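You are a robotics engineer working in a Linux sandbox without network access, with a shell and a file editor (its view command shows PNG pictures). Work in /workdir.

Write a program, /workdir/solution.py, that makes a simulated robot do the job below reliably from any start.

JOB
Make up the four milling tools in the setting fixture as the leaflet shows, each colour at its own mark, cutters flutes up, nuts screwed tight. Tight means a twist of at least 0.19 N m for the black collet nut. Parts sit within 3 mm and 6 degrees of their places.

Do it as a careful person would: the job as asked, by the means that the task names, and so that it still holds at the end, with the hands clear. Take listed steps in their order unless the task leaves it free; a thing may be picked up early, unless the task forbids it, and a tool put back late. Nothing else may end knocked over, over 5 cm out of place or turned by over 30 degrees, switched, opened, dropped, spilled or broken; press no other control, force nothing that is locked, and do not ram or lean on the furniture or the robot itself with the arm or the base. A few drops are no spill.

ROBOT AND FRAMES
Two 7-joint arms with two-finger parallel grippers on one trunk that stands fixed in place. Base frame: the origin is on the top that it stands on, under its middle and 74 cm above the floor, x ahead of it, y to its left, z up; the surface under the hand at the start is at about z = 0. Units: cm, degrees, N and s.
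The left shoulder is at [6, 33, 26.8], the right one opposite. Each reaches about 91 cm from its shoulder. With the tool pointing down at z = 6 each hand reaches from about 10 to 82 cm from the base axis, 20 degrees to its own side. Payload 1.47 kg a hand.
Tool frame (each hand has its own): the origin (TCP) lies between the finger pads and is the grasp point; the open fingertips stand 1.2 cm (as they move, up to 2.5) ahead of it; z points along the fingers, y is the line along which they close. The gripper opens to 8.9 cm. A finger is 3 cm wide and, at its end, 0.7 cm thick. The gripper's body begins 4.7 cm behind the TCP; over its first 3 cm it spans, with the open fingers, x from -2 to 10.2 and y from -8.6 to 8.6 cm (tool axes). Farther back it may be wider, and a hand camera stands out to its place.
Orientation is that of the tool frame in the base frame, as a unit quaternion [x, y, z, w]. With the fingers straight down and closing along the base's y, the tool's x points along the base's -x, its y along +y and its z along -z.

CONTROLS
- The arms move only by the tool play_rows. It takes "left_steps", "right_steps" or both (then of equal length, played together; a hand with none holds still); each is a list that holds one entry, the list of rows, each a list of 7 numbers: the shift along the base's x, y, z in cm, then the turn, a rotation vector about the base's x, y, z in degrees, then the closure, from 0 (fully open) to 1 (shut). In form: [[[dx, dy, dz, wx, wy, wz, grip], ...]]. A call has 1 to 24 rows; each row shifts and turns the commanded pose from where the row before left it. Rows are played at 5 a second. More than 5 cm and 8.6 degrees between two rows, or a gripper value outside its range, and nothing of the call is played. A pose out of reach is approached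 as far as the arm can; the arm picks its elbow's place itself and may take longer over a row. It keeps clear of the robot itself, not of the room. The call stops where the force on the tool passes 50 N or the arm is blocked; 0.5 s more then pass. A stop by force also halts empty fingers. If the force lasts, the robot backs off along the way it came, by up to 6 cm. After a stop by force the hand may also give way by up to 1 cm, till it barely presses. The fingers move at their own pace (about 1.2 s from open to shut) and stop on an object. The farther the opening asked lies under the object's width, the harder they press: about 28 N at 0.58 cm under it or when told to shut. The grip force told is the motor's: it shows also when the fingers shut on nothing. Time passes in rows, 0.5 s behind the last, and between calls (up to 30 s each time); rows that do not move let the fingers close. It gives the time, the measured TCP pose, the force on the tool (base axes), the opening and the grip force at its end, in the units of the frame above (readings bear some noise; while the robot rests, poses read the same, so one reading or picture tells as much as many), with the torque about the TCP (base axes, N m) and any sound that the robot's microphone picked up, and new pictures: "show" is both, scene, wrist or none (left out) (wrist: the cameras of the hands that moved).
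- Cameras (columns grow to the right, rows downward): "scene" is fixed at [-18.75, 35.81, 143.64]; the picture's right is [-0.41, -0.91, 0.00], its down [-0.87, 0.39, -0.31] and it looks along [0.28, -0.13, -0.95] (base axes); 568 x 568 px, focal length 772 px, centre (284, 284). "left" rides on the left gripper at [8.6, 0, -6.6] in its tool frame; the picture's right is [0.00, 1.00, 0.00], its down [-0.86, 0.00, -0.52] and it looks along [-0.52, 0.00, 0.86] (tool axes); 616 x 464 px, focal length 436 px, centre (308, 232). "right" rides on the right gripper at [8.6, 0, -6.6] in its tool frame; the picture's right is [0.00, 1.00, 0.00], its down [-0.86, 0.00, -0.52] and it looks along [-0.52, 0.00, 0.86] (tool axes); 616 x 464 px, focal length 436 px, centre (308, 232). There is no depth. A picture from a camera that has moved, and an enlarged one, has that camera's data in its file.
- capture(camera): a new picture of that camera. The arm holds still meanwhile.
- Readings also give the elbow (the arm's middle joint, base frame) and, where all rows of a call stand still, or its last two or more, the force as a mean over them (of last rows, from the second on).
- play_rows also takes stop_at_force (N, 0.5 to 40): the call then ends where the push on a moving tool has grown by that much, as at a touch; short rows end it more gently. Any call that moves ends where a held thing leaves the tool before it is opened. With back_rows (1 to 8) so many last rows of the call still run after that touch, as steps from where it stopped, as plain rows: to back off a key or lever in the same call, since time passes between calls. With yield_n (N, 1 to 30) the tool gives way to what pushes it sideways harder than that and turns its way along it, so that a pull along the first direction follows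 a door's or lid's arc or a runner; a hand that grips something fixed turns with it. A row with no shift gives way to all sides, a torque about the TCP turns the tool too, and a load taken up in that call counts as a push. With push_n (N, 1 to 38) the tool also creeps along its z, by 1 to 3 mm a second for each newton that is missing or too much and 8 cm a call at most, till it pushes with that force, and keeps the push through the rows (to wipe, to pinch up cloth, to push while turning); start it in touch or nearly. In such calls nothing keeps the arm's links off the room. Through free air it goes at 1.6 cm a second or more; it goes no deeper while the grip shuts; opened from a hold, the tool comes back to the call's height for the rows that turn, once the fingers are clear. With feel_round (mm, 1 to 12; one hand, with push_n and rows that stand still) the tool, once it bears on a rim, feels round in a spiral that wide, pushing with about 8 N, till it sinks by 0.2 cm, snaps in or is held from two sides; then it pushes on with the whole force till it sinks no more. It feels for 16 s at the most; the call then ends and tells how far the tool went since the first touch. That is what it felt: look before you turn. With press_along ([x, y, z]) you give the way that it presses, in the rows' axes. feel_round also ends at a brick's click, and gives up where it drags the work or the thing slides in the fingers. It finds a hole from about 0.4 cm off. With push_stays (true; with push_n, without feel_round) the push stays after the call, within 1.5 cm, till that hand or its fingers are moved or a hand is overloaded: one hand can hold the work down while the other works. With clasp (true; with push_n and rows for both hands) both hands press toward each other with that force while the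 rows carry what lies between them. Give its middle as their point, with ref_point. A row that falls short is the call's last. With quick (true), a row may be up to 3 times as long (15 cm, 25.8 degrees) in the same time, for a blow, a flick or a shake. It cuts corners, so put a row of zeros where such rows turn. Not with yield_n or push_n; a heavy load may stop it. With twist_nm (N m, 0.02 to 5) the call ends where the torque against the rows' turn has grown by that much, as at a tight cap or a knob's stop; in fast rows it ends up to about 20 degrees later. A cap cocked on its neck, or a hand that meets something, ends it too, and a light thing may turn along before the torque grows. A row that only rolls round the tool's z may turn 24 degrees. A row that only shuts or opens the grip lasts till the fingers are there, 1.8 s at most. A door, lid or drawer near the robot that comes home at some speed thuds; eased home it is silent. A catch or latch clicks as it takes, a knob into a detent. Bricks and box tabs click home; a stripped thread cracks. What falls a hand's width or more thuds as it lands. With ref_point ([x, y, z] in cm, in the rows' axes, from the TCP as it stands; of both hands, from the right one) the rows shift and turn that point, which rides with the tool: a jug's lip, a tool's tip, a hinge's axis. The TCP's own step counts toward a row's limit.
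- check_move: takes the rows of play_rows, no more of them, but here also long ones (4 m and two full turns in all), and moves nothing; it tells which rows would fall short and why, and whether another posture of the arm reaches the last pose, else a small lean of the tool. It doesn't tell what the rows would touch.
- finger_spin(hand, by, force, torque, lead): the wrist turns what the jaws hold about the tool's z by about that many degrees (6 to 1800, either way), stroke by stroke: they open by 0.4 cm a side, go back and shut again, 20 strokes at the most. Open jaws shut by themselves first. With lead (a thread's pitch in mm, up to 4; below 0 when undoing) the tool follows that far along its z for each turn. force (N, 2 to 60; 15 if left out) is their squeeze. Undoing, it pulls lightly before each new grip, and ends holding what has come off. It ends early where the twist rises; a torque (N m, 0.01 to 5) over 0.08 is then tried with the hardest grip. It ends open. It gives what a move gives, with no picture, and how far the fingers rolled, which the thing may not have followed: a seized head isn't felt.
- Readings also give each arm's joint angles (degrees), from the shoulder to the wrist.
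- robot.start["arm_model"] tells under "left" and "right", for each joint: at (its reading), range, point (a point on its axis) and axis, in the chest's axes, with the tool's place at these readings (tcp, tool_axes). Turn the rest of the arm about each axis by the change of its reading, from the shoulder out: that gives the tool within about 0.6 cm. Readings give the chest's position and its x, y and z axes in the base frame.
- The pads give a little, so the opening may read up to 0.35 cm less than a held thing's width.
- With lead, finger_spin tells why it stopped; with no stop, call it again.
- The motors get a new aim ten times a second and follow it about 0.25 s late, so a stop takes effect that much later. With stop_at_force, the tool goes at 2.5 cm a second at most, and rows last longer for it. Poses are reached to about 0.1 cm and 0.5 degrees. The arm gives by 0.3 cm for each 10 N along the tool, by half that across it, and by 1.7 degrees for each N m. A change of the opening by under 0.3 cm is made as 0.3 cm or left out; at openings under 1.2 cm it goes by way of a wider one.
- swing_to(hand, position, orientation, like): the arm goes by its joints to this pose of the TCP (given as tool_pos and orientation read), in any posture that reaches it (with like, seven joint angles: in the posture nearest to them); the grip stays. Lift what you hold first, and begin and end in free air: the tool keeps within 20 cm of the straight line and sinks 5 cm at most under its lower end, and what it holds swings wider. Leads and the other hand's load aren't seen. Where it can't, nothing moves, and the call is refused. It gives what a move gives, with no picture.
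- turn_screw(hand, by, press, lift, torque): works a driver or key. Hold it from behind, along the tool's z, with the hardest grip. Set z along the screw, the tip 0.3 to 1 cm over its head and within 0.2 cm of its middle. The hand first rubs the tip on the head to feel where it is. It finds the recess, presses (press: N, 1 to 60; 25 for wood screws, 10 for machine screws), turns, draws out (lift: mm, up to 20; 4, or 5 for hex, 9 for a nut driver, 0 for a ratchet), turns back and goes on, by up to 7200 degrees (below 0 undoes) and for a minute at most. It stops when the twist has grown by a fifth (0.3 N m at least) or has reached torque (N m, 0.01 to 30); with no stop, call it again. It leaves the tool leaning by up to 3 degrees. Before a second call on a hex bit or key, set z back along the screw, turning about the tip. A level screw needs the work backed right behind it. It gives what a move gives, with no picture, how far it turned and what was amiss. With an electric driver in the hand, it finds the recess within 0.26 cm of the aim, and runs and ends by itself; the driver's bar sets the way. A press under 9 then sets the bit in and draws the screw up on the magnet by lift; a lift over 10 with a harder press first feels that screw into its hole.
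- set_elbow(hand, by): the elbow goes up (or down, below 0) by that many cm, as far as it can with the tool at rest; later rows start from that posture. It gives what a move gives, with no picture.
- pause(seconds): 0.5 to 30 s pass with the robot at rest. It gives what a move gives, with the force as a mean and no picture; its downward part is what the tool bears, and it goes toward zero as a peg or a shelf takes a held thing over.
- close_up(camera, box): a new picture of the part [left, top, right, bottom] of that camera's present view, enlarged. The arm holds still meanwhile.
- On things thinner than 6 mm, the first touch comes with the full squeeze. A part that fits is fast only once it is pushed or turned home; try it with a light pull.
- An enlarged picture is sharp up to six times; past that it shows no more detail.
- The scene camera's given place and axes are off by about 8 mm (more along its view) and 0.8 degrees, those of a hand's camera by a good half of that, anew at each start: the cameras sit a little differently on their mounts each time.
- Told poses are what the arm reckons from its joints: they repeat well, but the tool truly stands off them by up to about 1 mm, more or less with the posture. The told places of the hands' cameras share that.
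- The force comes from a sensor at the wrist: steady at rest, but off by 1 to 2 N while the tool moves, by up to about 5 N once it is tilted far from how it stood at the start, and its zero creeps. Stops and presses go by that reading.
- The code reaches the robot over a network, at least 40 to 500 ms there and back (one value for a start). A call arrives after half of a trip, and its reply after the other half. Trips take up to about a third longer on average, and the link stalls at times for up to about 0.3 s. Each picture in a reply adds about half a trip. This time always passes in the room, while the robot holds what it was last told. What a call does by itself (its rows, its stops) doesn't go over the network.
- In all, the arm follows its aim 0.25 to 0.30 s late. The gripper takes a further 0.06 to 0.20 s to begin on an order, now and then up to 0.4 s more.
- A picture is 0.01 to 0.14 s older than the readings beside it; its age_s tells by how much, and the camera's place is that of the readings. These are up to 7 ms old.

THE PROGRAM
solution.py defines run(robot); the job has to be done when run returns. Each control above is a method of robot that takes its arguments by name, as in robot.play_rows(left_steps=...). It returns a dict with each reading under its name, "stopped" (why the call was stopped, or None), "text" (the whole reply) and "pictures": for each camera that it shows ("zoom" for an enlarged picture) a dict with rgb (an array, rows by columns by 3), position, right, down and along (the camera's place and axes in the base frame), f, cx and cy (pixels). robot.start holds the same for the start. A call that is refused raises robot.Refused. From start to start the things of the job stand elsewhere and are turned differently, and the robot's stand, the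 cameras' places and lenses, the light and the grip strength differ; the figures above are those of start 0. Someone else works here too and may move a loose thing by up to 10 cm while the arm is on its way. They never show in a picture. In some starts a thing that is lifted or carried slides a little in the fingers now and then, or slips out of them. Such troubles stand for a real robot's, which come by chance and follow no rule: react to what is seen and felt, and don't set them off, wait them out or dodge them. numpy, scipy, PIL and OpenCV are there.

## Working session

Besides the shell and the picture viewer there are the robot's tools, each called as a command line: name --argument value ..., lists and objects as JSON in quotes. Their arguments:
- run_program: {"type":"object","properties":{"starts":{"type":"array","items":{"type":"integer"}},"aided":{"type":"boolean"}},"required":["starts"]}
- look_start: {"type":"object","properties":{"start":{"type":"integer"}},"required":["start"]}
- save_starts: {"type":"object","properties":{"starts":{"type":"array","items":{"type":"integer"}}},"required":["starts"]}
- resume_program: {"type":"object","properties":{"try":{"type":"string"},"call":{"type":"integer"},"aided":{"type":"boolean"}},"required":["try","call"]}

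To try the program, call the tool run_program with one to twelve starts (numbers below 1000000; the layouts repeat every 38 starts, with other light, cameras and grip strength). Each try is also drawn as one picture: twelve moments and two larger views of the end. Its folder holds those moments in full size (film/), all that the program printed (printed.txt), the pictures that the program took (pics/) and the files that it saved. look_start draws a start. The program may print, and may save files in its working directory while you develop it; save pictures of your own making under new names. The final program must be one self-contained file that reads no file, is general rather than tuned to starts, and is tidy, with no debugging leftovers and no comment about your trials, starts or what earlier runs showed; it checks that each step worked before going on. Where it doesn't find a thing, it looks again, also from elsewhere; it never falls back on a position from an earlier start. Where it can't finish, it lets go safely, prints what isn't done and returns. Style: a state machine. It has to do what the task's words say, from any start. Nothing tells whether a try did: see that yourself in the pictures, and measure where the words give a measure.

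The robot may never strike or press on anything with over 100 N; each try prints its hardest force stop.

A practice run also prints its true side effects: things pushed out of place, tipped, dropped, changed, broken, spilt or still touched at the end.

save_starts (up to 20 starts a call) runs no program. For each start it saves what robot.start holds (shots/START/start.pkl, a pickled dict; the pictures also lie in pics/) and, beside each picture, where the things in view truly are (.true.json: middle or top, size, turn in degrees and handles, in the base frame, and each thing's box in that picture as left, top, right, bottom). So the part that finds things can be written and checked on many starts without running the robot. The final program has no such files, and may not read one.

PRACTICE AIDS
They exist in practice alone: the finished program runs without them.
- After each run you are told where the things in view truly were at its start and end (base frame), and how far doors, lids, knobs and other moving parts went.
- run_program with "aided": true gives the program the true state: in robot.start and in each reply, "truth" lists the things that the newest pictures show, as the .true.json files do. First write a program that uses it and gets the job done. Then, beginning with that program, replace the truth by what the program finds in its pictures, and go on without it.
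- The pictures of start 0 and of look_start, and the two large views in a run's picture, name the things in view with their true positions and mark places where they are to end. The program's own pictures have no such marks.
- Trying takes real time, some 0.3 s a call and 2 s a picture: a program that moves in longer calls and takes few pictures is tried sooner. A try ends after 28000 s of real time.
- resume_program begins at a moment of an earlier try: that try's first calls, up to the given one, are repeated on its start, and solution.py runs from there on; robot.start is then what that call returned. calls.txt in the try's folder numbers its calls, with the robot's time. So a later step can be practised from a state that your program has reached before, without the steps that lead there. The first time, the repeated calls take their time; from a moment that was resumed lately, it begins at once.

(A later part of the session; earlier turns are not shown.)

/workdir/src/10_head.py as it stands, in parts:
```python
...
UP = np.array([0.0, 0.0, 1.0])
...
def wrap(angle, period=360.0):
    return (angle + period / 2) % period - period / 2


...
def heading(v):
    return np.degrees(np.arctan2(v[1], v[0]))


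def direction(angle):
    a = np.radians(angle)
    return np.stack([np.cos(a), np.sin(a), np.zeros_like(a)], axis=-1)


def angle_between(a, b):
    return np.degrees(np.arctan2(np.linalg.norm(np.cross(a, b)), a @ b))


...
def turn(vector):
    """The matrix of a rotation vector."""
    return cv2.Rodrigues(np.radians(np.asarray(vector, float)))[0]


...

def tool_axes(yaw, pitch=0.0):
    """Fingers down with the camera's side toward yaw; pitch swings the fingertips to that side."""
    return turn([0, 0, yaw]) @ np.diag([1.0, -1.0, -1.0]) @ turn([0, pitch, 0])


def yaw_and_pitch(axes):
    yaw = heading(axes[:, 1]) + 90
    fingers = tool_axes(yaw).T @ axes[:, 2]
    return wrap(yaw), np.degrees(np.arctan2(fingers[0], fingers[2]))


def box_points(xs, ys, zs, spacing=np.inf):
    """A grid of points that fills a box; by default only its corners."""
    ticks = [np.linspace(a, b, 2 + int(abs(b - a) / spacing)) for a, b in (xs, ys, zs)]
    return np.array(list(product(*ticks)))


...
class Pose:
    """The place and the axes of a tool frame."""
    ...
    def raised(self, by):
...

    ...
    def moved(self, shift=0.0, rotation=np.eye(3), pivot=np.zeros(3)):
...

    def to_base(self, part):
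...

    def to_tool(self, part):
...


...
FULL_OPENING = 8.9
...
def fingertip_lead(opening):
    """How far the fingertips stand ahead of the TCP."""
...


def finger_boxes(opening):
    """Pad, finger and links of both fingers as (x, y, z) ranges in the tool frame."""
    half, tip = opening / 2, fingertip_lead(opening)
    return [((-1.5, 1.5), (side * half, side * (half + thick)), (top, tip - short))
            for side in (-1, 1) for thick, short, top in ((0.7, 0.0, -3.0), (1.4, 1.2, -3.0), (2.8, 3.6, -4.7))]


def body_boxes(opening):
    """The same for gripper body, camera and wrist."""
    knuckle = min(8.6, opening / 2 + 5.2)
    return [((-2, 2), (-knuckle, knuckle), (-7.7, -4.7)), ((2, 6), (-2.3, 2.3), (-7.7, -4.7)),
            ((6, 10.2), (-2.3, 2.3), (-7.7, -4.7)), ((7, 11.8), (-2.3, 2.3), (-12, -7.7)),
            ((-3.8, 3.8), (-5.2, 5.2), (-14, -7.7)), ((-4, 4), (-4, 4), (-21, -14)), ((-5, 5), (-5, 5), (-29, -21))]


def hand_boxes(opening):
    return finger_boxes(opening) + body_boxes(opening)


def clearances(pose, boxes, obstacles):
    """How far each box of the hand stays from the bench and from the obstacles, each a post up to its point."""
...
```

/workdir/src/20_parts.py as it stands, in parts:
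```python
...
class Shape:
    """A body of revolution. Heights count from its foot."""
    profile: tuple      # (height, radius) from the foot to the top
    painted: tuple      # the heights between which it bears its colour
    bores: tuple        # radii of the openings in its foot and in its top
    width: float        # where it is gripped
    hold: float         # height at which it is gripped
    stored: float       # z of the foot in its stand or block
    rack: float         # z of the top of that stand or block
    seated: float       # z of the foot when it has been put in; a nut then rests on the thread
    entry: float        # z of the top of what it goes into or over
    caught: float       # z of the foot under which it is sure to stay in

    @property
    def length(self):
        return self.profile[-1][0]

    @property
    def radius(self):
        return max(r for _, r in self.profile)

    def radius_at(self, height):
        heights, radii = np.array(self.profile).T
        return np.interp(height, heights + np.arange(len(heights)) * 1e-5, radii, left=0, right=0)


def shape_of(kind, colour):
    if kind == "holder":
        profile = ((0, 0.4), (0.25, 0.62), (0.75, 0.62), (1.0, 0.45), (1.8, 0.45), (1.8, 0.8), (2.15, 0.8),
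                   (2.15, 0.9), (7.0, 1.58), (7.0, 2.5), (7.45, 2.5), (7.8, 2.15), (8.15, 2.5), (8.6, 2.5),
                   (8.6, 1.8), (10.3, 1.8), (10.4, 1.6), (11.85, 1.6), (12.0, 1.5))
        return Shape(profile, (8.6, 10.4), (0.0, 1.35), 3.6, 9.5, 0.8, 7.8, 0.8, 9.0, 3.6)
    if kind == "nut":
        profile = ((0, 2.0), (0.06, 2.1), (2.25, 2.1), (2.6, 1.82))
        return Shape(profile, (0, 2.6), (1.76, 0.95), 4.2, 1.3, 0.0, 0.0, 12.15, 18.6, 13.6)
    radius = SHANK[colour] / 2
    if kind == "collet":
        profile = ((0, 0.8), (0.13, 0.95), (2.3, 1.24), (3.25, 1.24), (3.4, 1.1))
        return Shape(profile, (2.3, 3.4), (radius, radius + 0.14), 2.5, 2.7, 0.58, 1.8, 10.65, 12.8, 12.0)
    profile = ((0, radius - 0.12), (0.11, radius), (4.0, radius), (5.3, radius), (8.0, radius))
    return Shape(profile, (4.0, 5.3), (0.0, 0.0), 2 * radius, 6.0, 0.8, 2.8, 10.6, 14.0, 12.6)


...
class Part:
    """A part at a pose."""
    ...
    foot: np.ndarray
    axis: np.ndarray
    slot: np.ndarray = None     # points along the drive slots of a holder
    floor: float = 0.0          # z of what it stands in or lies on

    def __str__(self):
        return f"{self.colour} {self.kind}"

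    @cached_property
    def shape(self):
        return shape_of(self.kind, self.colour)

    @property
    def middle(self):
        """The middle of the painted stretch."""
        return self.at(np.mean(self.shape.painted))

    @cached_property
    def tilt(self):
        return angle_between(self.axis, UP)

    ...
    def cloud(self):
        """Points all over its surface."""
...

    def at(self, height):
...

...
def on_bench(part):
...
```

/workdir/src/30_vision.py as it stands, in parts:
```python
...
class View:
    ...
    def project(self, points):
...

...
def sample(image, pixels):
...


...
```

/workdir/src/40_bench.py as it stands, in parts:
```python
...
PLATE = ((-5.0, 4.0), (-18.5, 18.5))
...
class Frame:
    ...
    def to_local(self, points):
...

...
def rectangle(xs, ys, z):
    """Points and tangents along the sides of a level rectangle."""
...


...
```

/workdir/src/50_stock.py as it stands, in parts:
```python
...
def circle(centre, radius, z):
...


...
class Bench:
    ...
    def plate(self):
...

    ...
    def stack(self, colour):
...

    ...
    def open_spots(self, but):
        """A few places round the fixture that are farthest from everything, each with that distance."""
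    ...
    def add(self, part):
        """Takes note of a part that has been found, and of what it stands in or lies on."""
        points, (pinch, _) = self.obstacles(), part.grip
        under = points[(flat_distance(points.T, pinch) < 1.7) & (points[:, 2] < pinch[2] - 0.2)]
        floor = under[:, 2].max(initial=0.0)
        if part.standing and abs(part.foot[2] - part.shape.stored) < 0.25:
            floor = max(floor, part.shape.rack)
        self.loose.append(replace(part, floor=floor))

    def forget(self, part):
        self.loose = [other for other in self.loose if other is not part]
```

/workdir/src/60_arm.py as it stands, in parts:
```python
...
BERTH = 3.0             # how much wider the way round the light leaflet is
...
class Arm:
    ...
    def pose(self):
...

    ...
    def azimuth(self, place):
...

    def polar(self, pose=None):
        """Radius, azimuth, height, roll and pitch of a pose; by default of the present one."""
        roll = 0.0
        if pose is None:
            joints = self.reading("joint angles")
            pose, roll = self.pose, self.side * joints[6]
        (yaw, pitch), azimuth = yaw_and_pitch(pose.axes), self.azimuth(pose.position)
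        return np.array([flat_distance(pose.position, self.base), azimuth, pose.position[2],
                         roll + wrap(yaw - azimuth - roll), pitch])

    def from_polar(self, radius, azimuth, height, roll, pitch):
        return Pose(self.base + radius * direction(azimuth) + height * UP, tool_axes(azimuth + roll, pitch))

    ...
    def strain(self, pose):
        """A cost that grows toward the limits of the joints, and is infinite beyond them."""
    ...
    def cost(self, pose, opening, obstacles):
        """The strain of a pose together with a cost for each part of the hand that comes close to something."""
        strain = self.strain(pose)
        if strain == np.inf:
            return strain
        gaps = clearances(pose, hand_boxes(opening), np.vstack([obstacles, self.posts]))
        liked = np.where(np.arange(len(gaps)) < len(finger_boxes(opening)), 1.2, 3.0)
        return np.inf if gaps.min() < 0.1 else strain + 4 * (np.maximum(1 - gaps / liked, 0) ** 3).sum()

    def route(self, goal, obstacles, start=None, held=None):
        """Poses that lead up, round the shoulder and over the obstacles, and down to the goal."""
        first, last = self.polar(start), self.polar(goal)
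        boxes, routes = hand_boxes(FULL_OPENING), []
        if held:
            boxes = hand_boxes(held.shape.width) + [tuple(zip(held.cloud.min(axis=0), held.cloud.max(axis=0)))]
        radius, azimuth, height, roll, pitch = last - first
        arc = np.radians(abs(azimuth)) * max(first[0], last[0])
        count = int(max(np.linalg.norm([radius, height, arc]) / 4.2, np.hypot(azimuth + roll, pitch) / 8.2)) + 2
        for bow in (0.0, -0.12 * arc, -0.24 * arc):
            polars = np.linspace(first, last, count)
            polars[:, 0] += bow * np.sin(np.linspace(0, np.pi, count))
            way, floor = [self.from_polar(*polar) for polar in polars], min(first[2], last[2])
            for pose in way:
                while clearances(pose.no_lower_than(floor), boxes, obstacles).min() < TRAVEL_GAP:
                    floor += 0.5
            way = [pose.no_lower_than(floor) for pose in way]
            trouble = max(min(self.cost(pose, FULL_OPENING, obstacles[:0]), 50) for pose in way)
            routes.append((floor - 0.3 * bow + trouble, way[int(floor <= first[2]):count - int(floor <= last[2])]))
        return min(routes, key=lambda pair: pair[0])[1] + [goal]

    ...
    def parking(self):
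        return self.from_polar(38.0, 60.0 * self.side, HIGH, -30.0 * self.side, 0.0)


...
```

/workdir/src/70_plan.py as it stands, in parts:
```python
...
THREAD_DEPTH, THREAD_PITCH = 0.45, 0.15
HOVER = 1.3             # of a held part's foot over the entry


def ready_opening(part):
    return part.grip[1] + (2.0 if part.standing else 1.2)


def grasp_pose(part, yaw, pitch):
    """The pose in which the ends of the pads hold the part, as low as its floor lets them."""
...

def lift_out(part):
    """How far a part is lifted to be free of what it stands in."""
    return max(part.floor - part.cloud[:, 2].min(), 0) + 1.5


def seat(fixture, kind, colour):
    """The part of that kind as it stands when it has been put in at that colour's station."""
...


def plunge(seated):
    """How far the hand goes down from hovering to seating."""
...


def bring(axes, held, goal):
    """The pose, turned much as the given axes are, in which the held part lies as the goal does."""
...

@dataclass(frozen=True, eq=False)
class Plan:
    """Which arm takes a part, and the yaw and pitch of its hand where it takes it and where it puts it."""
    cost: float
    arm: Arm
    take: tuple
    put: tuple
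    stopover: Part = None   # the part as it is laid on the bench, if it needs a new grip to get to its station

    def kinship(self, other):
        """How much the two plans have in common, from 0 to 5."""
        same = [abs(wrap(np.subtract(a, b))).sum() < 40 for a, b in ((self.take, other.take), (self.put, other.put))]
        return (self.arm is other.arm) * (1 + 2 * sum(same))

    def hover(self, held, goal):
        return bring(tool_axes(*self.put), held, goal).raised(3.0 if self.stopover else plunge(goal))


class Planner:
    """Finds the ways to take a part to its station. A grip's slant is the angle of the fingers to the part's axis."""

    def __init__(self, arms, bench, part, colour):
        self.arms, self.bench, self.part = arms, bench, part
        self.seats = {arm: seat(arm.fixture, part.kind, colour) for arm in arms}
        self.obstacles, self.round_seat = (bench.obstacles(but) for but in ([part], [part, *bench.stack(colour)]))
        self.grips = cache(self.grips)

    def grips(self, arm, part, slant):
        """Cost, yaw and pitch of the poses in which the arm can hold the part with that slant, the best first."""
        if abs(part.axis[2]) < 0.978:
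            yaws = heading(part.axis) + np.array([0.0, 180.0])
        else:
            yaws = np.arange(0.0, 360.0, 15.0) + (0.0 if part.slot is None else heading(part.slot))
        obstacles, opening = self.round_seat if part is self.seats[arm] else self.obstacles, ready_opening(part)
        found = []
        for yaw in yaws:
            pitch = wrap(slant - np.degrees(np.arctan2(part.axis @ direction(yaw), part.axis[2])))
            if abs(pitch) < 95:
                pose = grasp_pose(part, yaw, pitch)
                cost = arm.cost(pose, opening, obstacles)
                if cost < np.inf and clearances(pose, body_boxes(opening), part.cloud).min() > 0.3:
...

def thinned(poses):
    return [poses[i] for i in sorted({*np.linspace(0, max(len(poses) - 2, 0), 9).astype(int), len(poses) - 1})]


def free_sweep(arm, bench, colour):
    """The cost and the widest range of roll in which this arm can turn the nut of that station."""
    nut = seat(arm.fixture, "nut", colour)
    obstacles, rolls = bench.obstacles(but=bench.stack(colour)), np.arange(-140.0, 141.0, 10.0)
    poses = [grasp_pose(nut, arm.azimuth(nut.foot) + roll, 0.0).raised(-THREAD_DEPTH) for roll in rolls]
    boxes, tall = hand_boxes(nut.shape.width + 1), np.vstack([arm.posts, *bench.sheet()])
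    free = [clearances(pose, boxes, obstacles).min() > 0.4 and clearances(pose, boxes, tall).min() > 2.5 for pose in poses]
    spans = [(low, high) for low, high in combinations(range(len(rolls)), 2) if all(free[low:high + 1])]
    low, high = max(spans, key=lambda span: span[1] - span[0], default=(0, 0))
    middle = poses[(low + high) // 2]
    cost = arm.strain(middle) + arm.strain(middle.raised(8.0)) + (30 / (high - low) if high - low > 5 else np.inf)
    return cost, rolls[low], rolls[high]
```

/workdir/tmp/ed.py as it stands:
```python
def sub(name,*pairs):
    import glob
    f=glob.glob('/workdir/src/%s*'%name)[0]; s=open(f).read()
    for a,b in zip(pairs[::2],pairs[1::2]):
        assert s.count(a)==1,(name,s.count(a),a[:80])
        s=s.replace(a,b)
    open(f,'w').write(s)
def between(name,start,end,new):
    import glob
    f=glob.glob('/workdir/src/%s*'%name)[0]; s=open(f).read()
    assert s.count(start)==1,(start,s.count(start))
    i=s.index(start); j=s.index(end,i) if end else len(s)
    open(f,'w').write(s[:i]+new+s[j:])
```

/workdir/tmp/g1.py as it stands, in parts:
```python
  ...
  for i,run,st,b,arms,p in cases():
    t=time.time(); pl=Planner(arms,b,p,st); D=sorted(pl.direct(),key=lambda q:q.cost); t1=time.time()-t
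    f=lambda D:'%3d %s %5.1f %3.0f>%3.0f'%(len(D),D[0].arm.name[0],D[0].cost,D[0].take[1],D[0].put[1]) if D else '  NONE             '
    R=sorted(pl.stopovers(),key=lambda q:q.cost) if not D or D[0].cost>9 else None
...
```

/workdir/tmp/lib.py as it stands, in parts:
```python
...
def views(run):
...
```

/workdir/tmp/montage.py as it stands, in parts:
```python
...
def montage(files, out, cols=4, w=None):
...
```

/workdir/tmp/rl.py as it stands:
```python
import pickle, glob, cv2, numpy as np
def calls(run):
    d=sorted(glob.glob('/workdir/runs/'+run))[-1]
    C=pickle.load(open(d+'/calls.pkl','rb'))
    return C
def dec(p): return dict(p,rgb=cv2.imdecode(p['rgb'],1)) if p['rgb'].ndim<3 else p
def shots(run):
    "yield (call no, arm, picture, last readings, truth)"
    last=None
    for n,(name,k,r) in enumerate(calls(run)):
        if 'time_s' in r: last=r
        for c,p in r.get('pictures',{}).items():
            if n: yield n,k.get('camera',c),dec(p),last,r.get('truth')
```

run_program --starts '[1]' --aided true

```text
start 1: the program ran to its end; ended at 39 s after 19 calls; force stops 0; side effects: none; picture: runs/021_start1/film.png
truly, at the start (base frame, cm): red tool holder middle [40.1, 56.4, 6.8], turned -33.0 degrees; red collet middle [33.3, -21.9, 2.3], turned -101.0 degrees; red milling cutter middle [44.8, -26.5, 4.8], turned -99.0 degrees; yellow tool holder middle [32.5, 51.7, 6.8], turned -98.0 degrees; yellow collet middle [31.3, -32.5, 2.3], turned -101.0 degrees; yellow milling cutter middle [46.6, -15.8, 4.8], turned -99.0 degrees; green tool holder middle [44.9, 48.8, 6.8], turned 12.0 degrees; green collet middle [34.3, -16.6, 2.3], turned -101.0 degrees; green milling cutter middle [45.7, -21.1, 4.8], turned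 -99.0 degrees; blue tool holder middle [37.2, 44.0, 6.8], turned -48.0 degrees; blue collet middle [32.3, -27.2, 2.3], turned -101.0 degrees; blue milling cutter middle [47.4, -10.5, 4.8], turned -99.0 degrees; black collet nut middle [13.5, 2.8, 1.3], turned 59.0 degrees; black collet nut middle [12.3, -11.0, 1.3], turned 83.0 degrees; black collet nut middle [14.1, -17.7, 1.3], turned 77.0 degrees; black collet nut middle [20.3, -33.1, 1.3], turned 55.0 degrees
truly, at the end (base frame, cm): red tool holder middle [40.1, 56.4, 6.8], turned -33.0 degrees; red collet middle [33.3, -21.9, 2.3], turned -101.0 degrees; red milling cutter middle [44.8, -26.5, 4.8], turned -99.0 degrees; yellow tool holder middle [32.5, 51.7, 6.8], turned -98.0 degrees; yellow collet middle [31.3, -32.5, 2.3], turned -101.0 degrees; green tool holder middle [44.9, 48.8, 6.8], turned 12.0 degrees; green collet middle [34.3, -16.6, 2.3], turned -101.0 degrees; green milling cutter middle [45.7, -21.1, 4.8], turned -99.0 degrees; blue tool holder middle [37.2, 44.0, 6.8], turned -48.0 degrees; blue collet middle [32.3, -27.2, 2.3], turned -101.0 degrees; black collet nut middle [13.5, 2.8, 1.3], turned 59.0 degrees; black collet nut middle [12.3, -11.0, 1.3], turned 83.0 degrees; black collet nut middle [14.1, -17.7, 1.3], turned 77.0 degrees; black collet nut middle [20.3, -33.1, 1.3], turned 55.0 degrees; leaflet middle [58.7, 15.2, 13.3], turned -90.0 degrees
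REAL 57 CPU 0
```

```bash
cd /workdir/tmp && cat > h1.py <<'E'
from lib import *
ims=[]
for x in views('021*'):
    v=x['view']; r=x['r']; pose=Pose(np.array(r['left_tool_pos']),Rotation.from_quat(r['left_orientation']).as_matrix())
    side=abs(pose.axes[0,0])>.9; k=22
    a,z=np.meshgrid((np.arange(500)-(150 if side else 250))/k,(np.arange(520)-440)/k)
    P3=pose.position+a[...,None]*pose.axes[:,0 if side else 1]+z[...,None]*pose.axes[:,2]
    im=np.ascontiguousarray(sample(v.rgb,v.project(P3))[...,::-1]); im=(255*(im/255.)**.6).astype(np.uint8)
    o=150 if side else 250
    for b in hand_boxes(r['left_width']):
        u=b[0 if side else 1]; cv2.rectangle(im,(int(o+u[0]*k),int(440+b[2][0]*k)),(int(o+u[1]*k),int(440+b[2][1]*k)),(0,0,255),1)
    for i in range(-11,16):
        for j in range(-20,4): cv2.circle(im,(o+i*k,440+j*k),2 if i%5==0 and j%5==0 else 0,(0,255,0),-1)
    ims.append(im)
montage(ims,'m.jpg',3)
E
python3 h1.py
```

```text
(no output)
```

View /workdir/tmp/m.jpg

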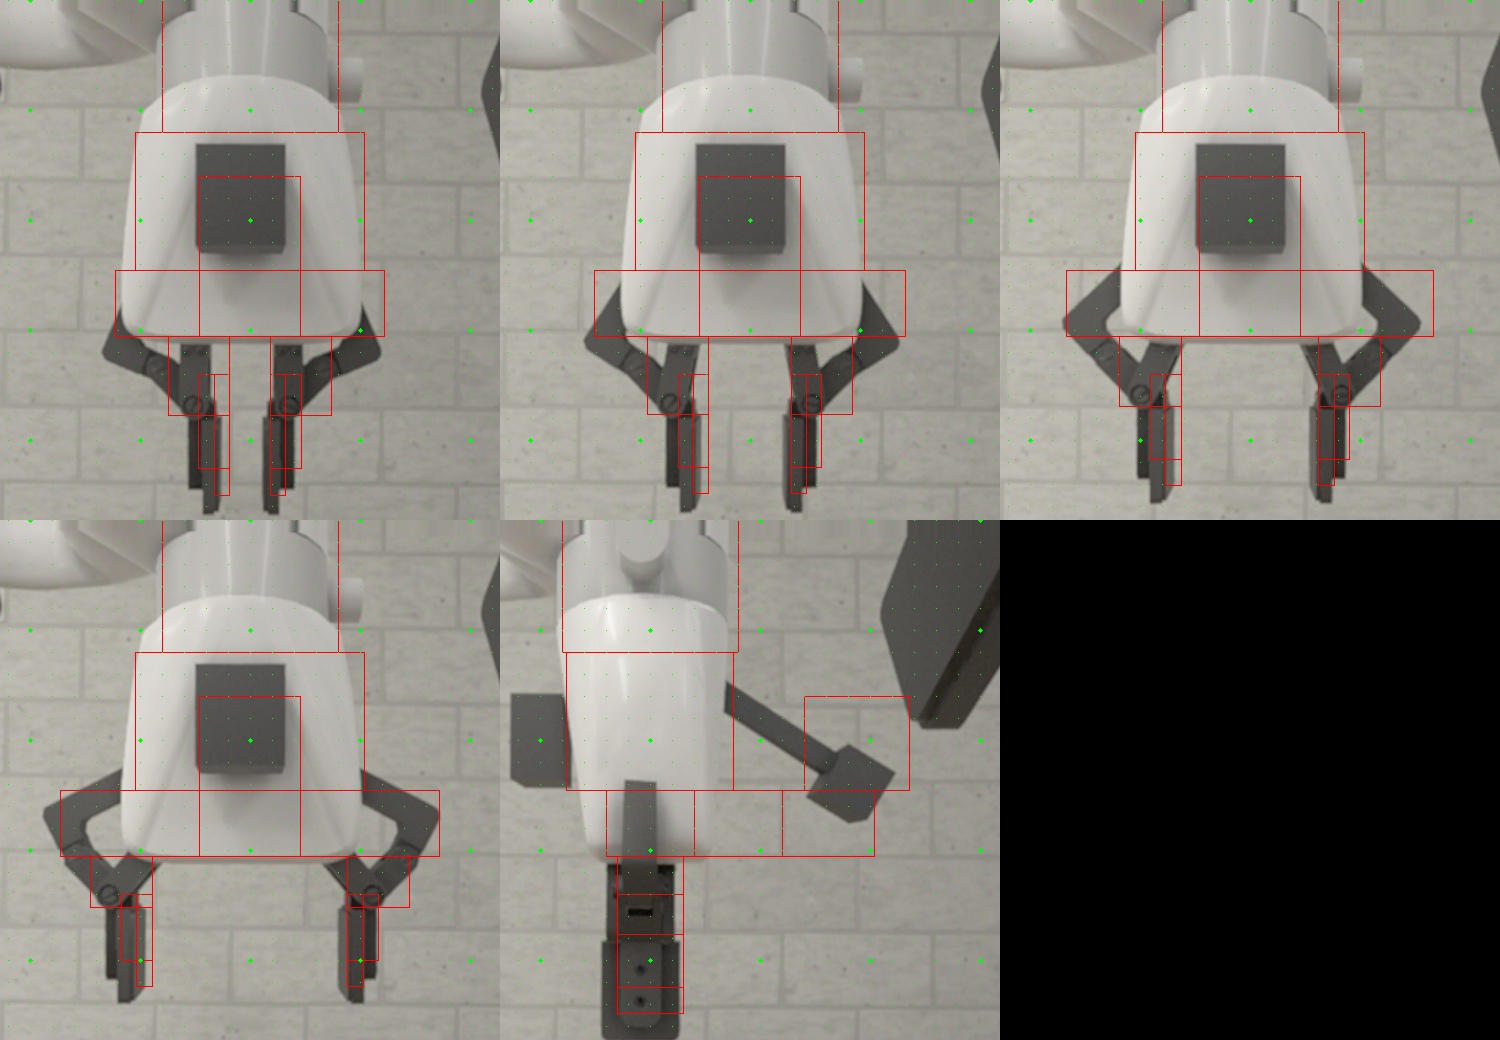

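```bash
cd /workdir/tmp && python3 - <<'E'
from ed import *
between('10','def tool_axes','def box_points','''def tool_axes(yaw, pitch=0.0, bank=0.0):
    """Fingers down with the camera's side toward yaw; pitch swings the fingertips to that side and bank across it."""
    return turn([0, 0, yaw]) @ turn([180 + bank, 0, 0]) @ turn([0, pitch, 0])


def attitude(axes):
    """Yaw, pitch and bank of a tool."""
    yaw, bank = wrap(heading(axes[:, 1]) + 90), angle_between(axes[:, 1], UP) - 90
    fingers = tool_axes(yaw, 0.0, bank).T @ axes[:, 2]
    return yaw, np.degrees(np.arctan2(fingers[0], fingers[2])), bank


''')
between('10','def finger_boxes','def hand_boxes','''def finger_boxes(opening):
    """Pad, finger, joint and link of both fingers as (x, y, z) ranges in the tool frame."""
    half, tip = opening / 2, fingertip_lead(opening)
    return [((-wide, wide), (side * half, side * (half + thick)), (-4.7, tip - short)) for side in (-1, 1)
            for wide, thick, short in ((1.5, 0.7, 0.0), (0.9, 1.4, 1.1), (1.5, 2.0, 3.7), (0.8, 3.5, 4.8))]


def body_boxes(opening):
    """The same for knuckles, gripper body, the box on its back, camera, bracket and wrist."""
    knuckle = np.interp(opening, [0, 3.7, 6.2, FULL_OPENING], [5.3, 6.9, 7.9, 8.6])
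    return [((-0.8, 0.8), (-knuckle, knuckle), (-8.5, fingertip_lead(opening) - 6.0)),
            ((-2.3, 2.3), (-5.3, 5.3), (-7.7, -4.7)), ((-3.6, 3.6), (-5.2, 5.2), (-14, -7.7)),
            ((-6, -3), (-1.7, 1.7), (-12.2, -7.9)), ((7.1, 11.3), (-2.3, 2.3), (-10, -6.0)),
            ((3.6, 8), (-0.9, 0.9), (-12.6, -9.2)), ((-4, 4), (-4, 5.4), (-21, -14)), ((-5, 5), (-5, 5), (-29, -21))]


''')
sub('60','"""Radius, azimuth, height, roll and pitch of a pose;','"""Radius, azimuth, height, roll, pitch and bank of a pose;',
'(yaw, pitch), azimuth = yaw_and_pitch(pose.axes)','(yaw, pitch, bank), azimuth = attitude(pose.axes)',
'wrap(yaw - azimuth - roll), pitch])','wrap(yaw - azimuth - roll), pitch, bank])',
'def from_polar(self, radius, azimuth, height, roll, pitch):','def from_polar(self, radius, azimuth, height, roll, *tilts):',
'tool_axes(azimuth + roll, pitch))','tool_axes(azimuth + roll, *tilts))',
'HIGH, -30.0 * self.side, 0.0)','HIGH, -30.0 * self.side)',
'''        liked = np.where(np.arange(len(gaps)) < len(finger_boxes(opening)), 1.2, 3.0)
        return np.inf if gaps.min() < 0.1 else strain + 4 * (np.maximum(1 - gaps / liked, 0) ** 3).sum()''',
'''        liked = np.where(np.arange(len(gaps)) < len(finger_boxes(opening)), 1.2, 3.0)
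        return np.inf if gaps.min() < 0.05 else strain + 1.4 * liked @ np.maximum(1 - gaps / liked, 0) ** 3''',
'radius, azimuth, height, roll, pitch = last - first','radius, azimuth, height, roll, *tilts = last - first',
'np.hypot(azimuth + roll, pitch) / 8.2','np.linalg.norm([azimuth + roll, *tilts]) / 8.2',
'for bow in (0.0, -0.12 * arc, -0.24 * arc):','straight = -arc * np.radians(abs(azimuth)) / 8\n        for bow in (straight, 0.0, -0.24 * arc):',
'floor - 0.3 * bow + trouble','floor + 0.3 * abs(bow - straight) + trouble',
'"""Poses that lead up, round the shoulder and over the obstacles, and down to the goal."""','"""Poses that lead up, straight or round the shoulder over the obstacles, and down to the goal."""')
between('20','    @property\n    def grip(self)','    @cached_property\n    def cloud','')
sub('20','''    width: float        # where it is gripped
    hold: float         # height at which it is gripped
''','''    hold: float         # height at which it is gripped when it stands
    holds: tuple        # and when it has fallen; by the first it can be put in at once
''','3.6, 9.5, 0.8','9.5, (7.9, 10.6, 5.2), 0.8','4.2, 1.3, 0.0','1.3, (1.3,), 0.0','2.5, 2.7, 0.58','2.7, (2.7, 1.7), 0.58','2 * radius, 6.0, 0.8','6.0, (6.0, 4.0, 1.5), 0.8',
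'''    def radius_at(''','''    @cached_property
    def width(self):
        return 2 * self.radius_at(self.hold)

    def radius_at(''','def shape_of(','@cache\ndef shape_of(')
sub('50','points, (pinch, _) = self.obstacles(), part.grip','points, pinch = self.obstacles(), part.at(part.shape.holds[0])',
'''    def forget(''','''    def way_out(self, part):
        """The shift that brings a part out from under the plate."""
        x, y, z = self.fixture.to_local(part.cloud).T
        (front, back), (_, end) = PLATE
        if not ((x > front - 0.2) & (x < back + 0.2) & (abs(y) < end)).any() or z.max() > 0:
            return np.zeros(3)
        return direction(self.fixture.yaw) * min(front - 0.5 - x.max(), back + 0.5 - x.min(), key=abs)

    def forget(''')
between('70','def ready_opening','def lift_out','''@dataclass(frozen=True, eq=False)
class Grip:
    """The ends of the pads on a part, at the height hold along it."""
    part: Part
    hold: float
    yaw: float
    pitch: float = 0.0
    bank: float = 0.0

    @cached_property
    def axes(self):
        return tool_axes(self.yaw, self.pitch, self.bank)

    @cached_property
    def width(self):
        """Of the part between the fingers."""
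        shape = self.part.shape
        if self.part.standing:
            return shape.width
        across = 2 * shape.radius_at(self.hold + np.array([-0.6, 0, 0.6])).max()
        skew = np.arcsin(min(abs(self.part.axis @ self.axes[:, 1]), 0.999))
        along = min(2 * max(self.hold, shape.length - self.hold), (3 + across * np.sin(skew)) / np.cos(skew))
        return across * np.cos(skew) + along * np.sin(skew)

    @property
    def opening(self):
        return min(self.width + (2.0 if self.part.standing else 1.0), FULL_OPENING)

    @cached_property
    def depth(self):
        """How far the pads reach past the part's middle; its floor limits that."""
        bank = np.radians(abs(self.bank))
        room = self.part.at(self.hold)[2] - self.part.floor - 0.08 - (self.opening / 2 + 0.7) * np.sin(bank)
        return min(0.55 if self.part.standing else 1.3, room / np.cos(bank))

    @cached_property
    def pose(self):
        lead, pitch = fingertip_lead(self.width), np.radians(self.pitch)
        down, pinch = np.array([-np.sin(pitch), 0, np.cos(pitch)]), np.array([-np.clip(1.4 * pitch, -0.5, 0.5), 0, lead - 1])
        pinch += down * (abs(down) @ [1.5, 0, lead] - down @ pinch - self.depth)
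        return Pose(self.part.at(self.hold) - self.axes @ pinch, self.axes)

    @property
    def over(self):
        """The pose with the fingertips well over the part."""
        return self.pose.raised(self.part.cloud[:, 2].max() - self.part.at(self.hold)[2] + self.depth + 2.8)

    @property
    def held(self):
        return self.pose.to_tool(self.part)


def lean(part, yaw):
    """The angle by which a part's top leans toward yaw."""
    return np.degrees(np.arctan2(part.axis @ direction(yaw), part.axis[2]))


''')
between('70','@dataclass(frozen=True, eq=False)\nclass Plan','def thinned','''@dataclass(frozen=True, eq=False)
class Plan:
    """Which arm takes a part in which grip, and the axes of its hand where it puts it."""
    cost: float
    arm: Arm
    grip: Grip
    put: np.ndarray
    stopover: Part = None   # the part as it is laid on the bench, if it needs a new grip to get to its station

    def kinship(self, other):
        """How much the two plans have in common, from 0 to 5."""
        alike = [(a * b).sum() > 2.7 for a, b in ((self.grip.axes, other.grip.axes), (self.put, other.put))]
        return (self.arm is other.arm) * (1 + 2 * sum(alike))

    def hover(self, held, goal):
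        return bring(self.put, held, goal).raised(3.0 if self.stopover else plunge(goal))


class Planner:
    """Finds the ways to take a part to its station."""

    def __init__(self, arms, bench, part, colour):
        self.arms, self.bench, self.part = arms, bench, part
        self.seats = {arm: seat(arm.fixture, part.kind, colour) for arm in arms}
        self.obstacles, self.round_seat = (bench.obstacles(but) for but in ([part], [part, *bench.stack(colour)]))
        self.way_out = bench.way_out(part)
        self.square_grips, self.onward = cache(self.square_grips), cache(self.onward)

    def rated(self, arm, grips):
        """Those of the grips that the arm can take, as (cost, grip), the best first."""
        found = []
        for grip in grips:
            if abs(grip.pitch) > 95 or grip.depth < 0.1 + 0.1 * grip.part.shape.width or grip.width > FULL_OPENING - 0.7:
                continue
            obstacles = self.round_seat if grip.part is self.seats[arm] else self.obstacles
            cost = arm.cost(grip.pose, grip.opening, obstacles)
            if cost < np.inf and grip.part is self.part and self.way_out.any():
                cost += arm.cost(grip.pose.moved(self.way_out), grip.width, obstacles)
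            if cost < np.inf and clearances(grip.pose, body_boxes(grip.opening)[1:], grip.part.cloud).min() > 0.3:
                cost += arm.strain(grip.pose.raised(8.0)) / 2 + abs(grip.pitch) / 20 + abs(grip.bank) / 8
                found += [(cost, grip)] if cost < np.inf else []
        return sorted(found, key=lambda pair: pair[0])

    def square_grips(self, arm, part, slant):
        """The rated grips that close squarely across the part, with that angle between the fingers and its axis."""
        if abs(part.axis[2]) < 0.978:
            yaws, banks = heading(part.axis) + np.array([0.0, 180.0]), BANKS if part is self.part else BANKS[:1]
        else:
            yaws, banks = YAWS + (0.0 if part.slot is None else heading(part.slot)), BANKS[:1]
        hold = part.shape.hold if part.standing else part.shape.holds[0]
        return self.rated(arm, [Grip(part, hold, yaw, wrap(slant - lean(part, yaw)), bank) for yaw in yaws for bank in banks])

    def pair_up(self, arm, takes, puts):
        """For each grip at the start, the plan with the best grip at the station."""
        def extra(take, put):
            first, last = (wrap(grip.yaw - arm.azimuth(grip.part.foot)) for grip in (take, put))
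            if take.part.slot is None:
                return abs(first - last) / 300
            to_slot, to_key = (wrap(grip.yaw - heading(grip.part.slot), 180) for grip in (take, put))
            return abs(first - last) / 300 + abs(to_slot) / 60 + 8 * (abs(wrap(to_slot - to_key, 180)) > 1)

        return [min((Plan(cost + more + extra(take, put), arm, take, put.axes) for more, put in puts),
                    key=lambda plan: plan.cost) for cost, take in takes if puts]

    def direct(self, part):
        """Plans from that pose of the part to its station, with ever more slant till there are enough good ones."""
        found = []
        for slant, arm in product(sorted(range(-90, 91, 10), key=abs), self.arms):
            if part.standing and sum(plan.cost < abs(slant) / 10 for plan in found) > 5:
                break
            takes = self.square_grips(arm, part, slant)
            found += takes and self.pair_up(arm, takes, self.square_grips(arm, self.seats[arm], slant))
        return found

    def onward(self, place, tilt, yaw):
        """The least cost of the way to the station from that pose on the bench."""
        axis = turn(tilt * direction(yaw + 90)) @ UP
        laid = on_bench(Part(self.part.kind, self.part.colour, place - axis * self.part.shape.length / 2, axis))
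        return min((plan.cost for plan in self.direct(laid)), default=np.inf)

    def stopovers(self):
        """Plans that lay the part on the open bench, so that it can go on to its station from there."""
        part, found = self.part, []
        spots = [(place, room - part.shape.length / 2) for place, room in self.bench.open_spots([part])]
        holds, banks = ([part.shape.hold], BANKS[:1]) if part.standing else (part.shape.holds, BANKS)
        grips = [Grip(part, *choice) for choice in product(holds, YAWS + heading(part.axis), range(-30, 51, 10), banks)]
        for arm in self.arms:
            takes = [(cost + self.awkwardness(grip), grip) for cost, grip in self.rated(arm, grips)]
            ways = [(cost + abs(pitch) / 20, grip, pitch) for cost, grip in takes for pitch in self.resting_pitches(grip)]
            for (cost, grip, pitch), (place, room), yaw in product(sorted(ways, key=lambda way: way[0])[:8], spots, YAWS[::2]):
                put = tool_axes(yaw, pitch, grip.bank)
                laid = Pose(place, put).to_base(grip.held)
                laid = on_bench(replace(laid, foot=place - laid.axis * part.shape.length / 2, slot=None))
                cost += arm.cost(bring(put, grip.held, laid).raised(1.0), grip.opening, self.obstacles)
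                if cost < np.inf and room > 2.0:
                    rest = (0, 0) if laid.standing else (90, round(heading(laid.axis) / 30) * 30)
                    found.append(Plan(cost + self.onward(tuple(place), *rest) + 1 + 10 / room, arm, grip, put, laid))
        return [plan for plan in found if plan.cost < np.inf]

    def awkwardness(self, grip):
        """A cost for a grip that is askew or far from the part's middle."""
        along = abs(self.part.axis @ grip.axes[:, 1])
        return 4 * along * np.sqrt(1.01 - along ** 2) + along + 2 * (grip.hold in self.part.shape.holds[2:])

    def resting_pitches(self, grip):
        """The pitches of the hand at which the part, let go on the bench, stays upright or comes to lie on its side."""
        part, now = self.part, lean(self.part, grip.yaw)
        if part.tilt < 50:
            leans = [0] if part.kind in ("collet", "nut") else [-70, 70]
        else:
            leans = [now] if part.tilt < 125 else [-110, 110]
        return [pitch for pitch in wrap(grip.pitch + now - np.array(leans)) if -41 < pitch < 61]

    def rehearsal(self, plan):
        """A few poses along the whole way of the plan, for the robot to check."""
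        arm, grip, goal = plan.arm, plan.grip, plan.stopover or self.seats[plan.arm]
        there = arm.route(grip.over, self.bench.obstacles(berth=BERTH))
        across = arm.route(plan.hover(grip.held, goal), self.bench.obstacles([self.part], BERTH), grip.pose, grip.held)
        return [*thinned(there), grip.pose, *thinned(across), bring(plan.put, grip.held, goal)]


''')
sub('70','''HOVER = 1.3 ''','''YAWS, BANKS = np.arange(0.0, 360.0, 15.0), (0, -14, 14, -25, 25)
HOVER = 1.3 ''','grasp_pose(nut, arm.azimuth(nut.foot) + roll, 0.0).raised','Grip(nut, nut.shape.hold, arm.azimuth(nut.foot) + roll).pose.raised')
E
sed -i 's/yaw_and_pitch(\(.*\).as_matrix()),/attitude(\1.as_matrix())[:2],/' dev.py
sed -i 's/pl.direct()/pl.direct(p)/; s/D\[0\].take\[1\],D\[0\].put\[1\])/D[0].grip.pitch,attitude(D[0].put)[1],D[0].grip.bank,D[0].grip.hold,D[0].grip.width)/; s/%3.0f>%3.0f/%3.0f>%3.0f b%d h%.1f w%.1f/' g1.py; python3 g1.py
```

```text
 0 118 hol  68 fl  2.6  -17 -24  49 l   5.5  -8> 60 b0 h7.9 w5.0 
 1 118 hol  76 fl  0.0   14 -16   NONE              |  40 l  26.7 -30>-30 b25 h5.2 w3.2 3s
 2 118 hol  90 fl  0.0   13  -2   4 r  15.0  10>-80 b0 h7.9 w5.0 | 202 r  14.4  10> 10 b0 h5.2 w2.8 3s
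 3 118 col  83 fl  0.0    6 -14   NONE              | 365 l  17.2  10> 10 b-14 h1.7 w4.2 3s
 4 118 col  83 fl  0.0    9 -30   NONE              | 355 l  14.0   0> -0 b0 h2.7 w5.7 4s
 5 118 col  84 fl  0.0   10 -26  15 l   7.5  -6>-90 b0 h2.7 w2.5 
 6 118 col  72 fl  0.0    1 -21  32 l   6.7  -8>-80 b0 h2.7 w2.5 
 7 118 cut  90 fl  1.8    5 -29   9 l   5.7  20>-70 b0 h6.0 w0.6 
 8 118 cut  76 fl  0.0    5 -21   1 l  11.9 -36> 40 b25 h6.0 w1.1 | 377 l  15.1 -20>-20 b0 h6.0 w1.6 4s
 9 118 cut  90 fl  0.0    8  -6   4 l  15.8  10>-80 b0 h6.0 w1.0 | 388 r  20.1  10> 10 b0 h6.0 w1.0 3s
10 118 cut   0 fl  2.8   15 -27  31 l   0.1  -0>  0 b0 h6.0 w1.2 
11 119 hol  90 fl  0.0   11  22   2 l  12.8  10>-80 b-14 h7.9 w5.0 | 334 l  10.2   0> -0 b0 h7.9 w5.0 4s
12 119 hol  76 fl  0.0    9  26  11 l   8.2   6>-70 b-14 h7.9 w5.2 
13 119 hol   0 fl  7.8   -9  29  24 l   2.0 -20>-20 b0 h9.5 w3.6 
14 119 col  81 fl  0.0   -3  23   NONE              | 293 l  17.1  10> 10 b14 h1.7 w3.6 3s
15 119 col  83 fl  0.0   -9   6   7 l  10.9  -7>-90 b-14 h2.7 w2.6 | 488 l  14.0   0> -0 b-14 h1.7 w3.2 3s
16 119 col   0 fl  7.8    3 -11  42 l   0.0   0> -0 b0 h2.7 w2.5 
17 119 col  82 fl  0.0    3 -24  44 r   6.7  22>-60 b0 h2.7 w2.5 
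19 119 cut  90 fl  0.0   11  -9   4 l  15.8   0>-90 b0 h6.0 w0.8 | 320 l  14.8  10> 10 b0 h4.0 w7.9 3s
20 119 cut  89 fl  0.0    5 -10   NONE              | 265 l  21.5  20> 20 b0 h4.0 w7.2 2s
21 119 cut  90 fl  0.0    4 -13   NONE              |  34 l  27.9  40> 40 b0 h1.5 w7.6 1s
22 120 col  84 fl  0.0    7  -9   NONE              | 302 r  16.5 -10>-10 b0 h2.7 w5.6 3s
23 120 col  83 fl  0.0    7   4   NONE              | 327 l  16.6 -10>-10 b0 h2.7 w5.9 3s
24 120 col   1 fl  7.8    3 -16  21 l   0.0  -0>  0 b0 h2.7 w2.5 
25 120 cut  90 fl  0.0   11 -15  23 l   9.0  20>-70 b0 h6.0 w0.6 
26 120 cut  90 fl  0.0   12 -10  18 l   8.8   0>-90 b0 h6.0 w0.8 
27 120 cut  91 fl  0.0   10 -14   NONE              | 313 l  16.2  20> 20 b0 h4.0 w8.0 3s
28 120 cut  90 fl  0.0   36 -29   6 r   7.3  20>-70 b0 h6.0 w1.2 
29 121 hol  76 fl  0.0   13  11  19 r   7.9  26>-50 b0 h7.9 w5.0 
30 121 col  45 fl 12.8    1  12 124 l   2.4 -25> 20 b0 h2.7 w2.5 
31 121 col   1 fl  0.0    6  -1  32 l   2.4 -20>-20 b0 h2.7 w2.5 
32 121 col  61 fl  1.8    3 -42  24 r   4.1  11>-50 b0 h2.7 w2.5 
33 121 cut  90 fl  7.8    3   8  16 l   6.9  20>-70 b0 h6.0 w0.8 
34 121 cut  90 fl  0.0    7 -12   NONE              | 405 r  14.2 -10>-10 b0 h4.0 w8.0 3s
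35 122 hol  75 fl  0.0   10 -23  11 l   9.9  55>-20 b14 h7.9 w5.2 | 398 r  11.3   0>  0 b0 h10.6 w7.7 5s
36 122 col  84 fl  0.0    7 -17  14 l  12.4  -6>-90 b-14 h2.7 w2.6 | 536 r  13.5 -10>-10 b0 h1.7 w2.5 4s
37 122 col 179 fl  1.8    3 -29   NONE              | 211 l  15.6 -30> 40 b0 h1.7 w2.5 3s
38 122 cut  90 fl  0.0   20 -22  16 l   8.8  10>-80 b0 h6.0 w0.6 
39 122 cut  91 fl  0.0   16 -18  22 l   7.5  21>-70 b0 h6.0 w1.0 
40 122 nut   0 fl  0.0   -6 -32   6 r   3.5 -20>-20 b0 h1.3 w4.2 
41 122 nut 179 fl  1.8    3 -25   NONE              | 194 r  12.9 -30> 41 b0 h1.3 w4.2 2s
42 124 hol   0 fl  7.8  -10  40  21 r   0.0   0> -0 b0 h9.5 w3.6 
43 124 col 180 fl  0.0   -6 -25   NONE              | 154 l  13.5 -30> 40 b0 h1.7 w2.5 3s
44 124 col  83 fl  0.0   -7 -12   NONE              | 450 r  14.6 -20>-20 b0 h2.7 w5.7 4s
45 124 col  83 fl  0.8   -4 -27   NONE              | 537 l  10.8   0> -0 b0 h1.7 w3.7 3s
46 124 cut 105 fl  0.0   -3 -41  14 l   8.9 -25> 80 b0 h6.0 w0.6 
47 124 cut  90 fl  0.0    5 -29   NONE              | 499 r  11.9   0> -0 b0 h4.0 w8.0 3s
48 124 cut 110 fl  0.0   -2 -33  18 l   9.9 -30> 80 b0 h6.0 w1.0 | 534 l  12.4   0> -0 b0 h6.0 w1.0 4s
```

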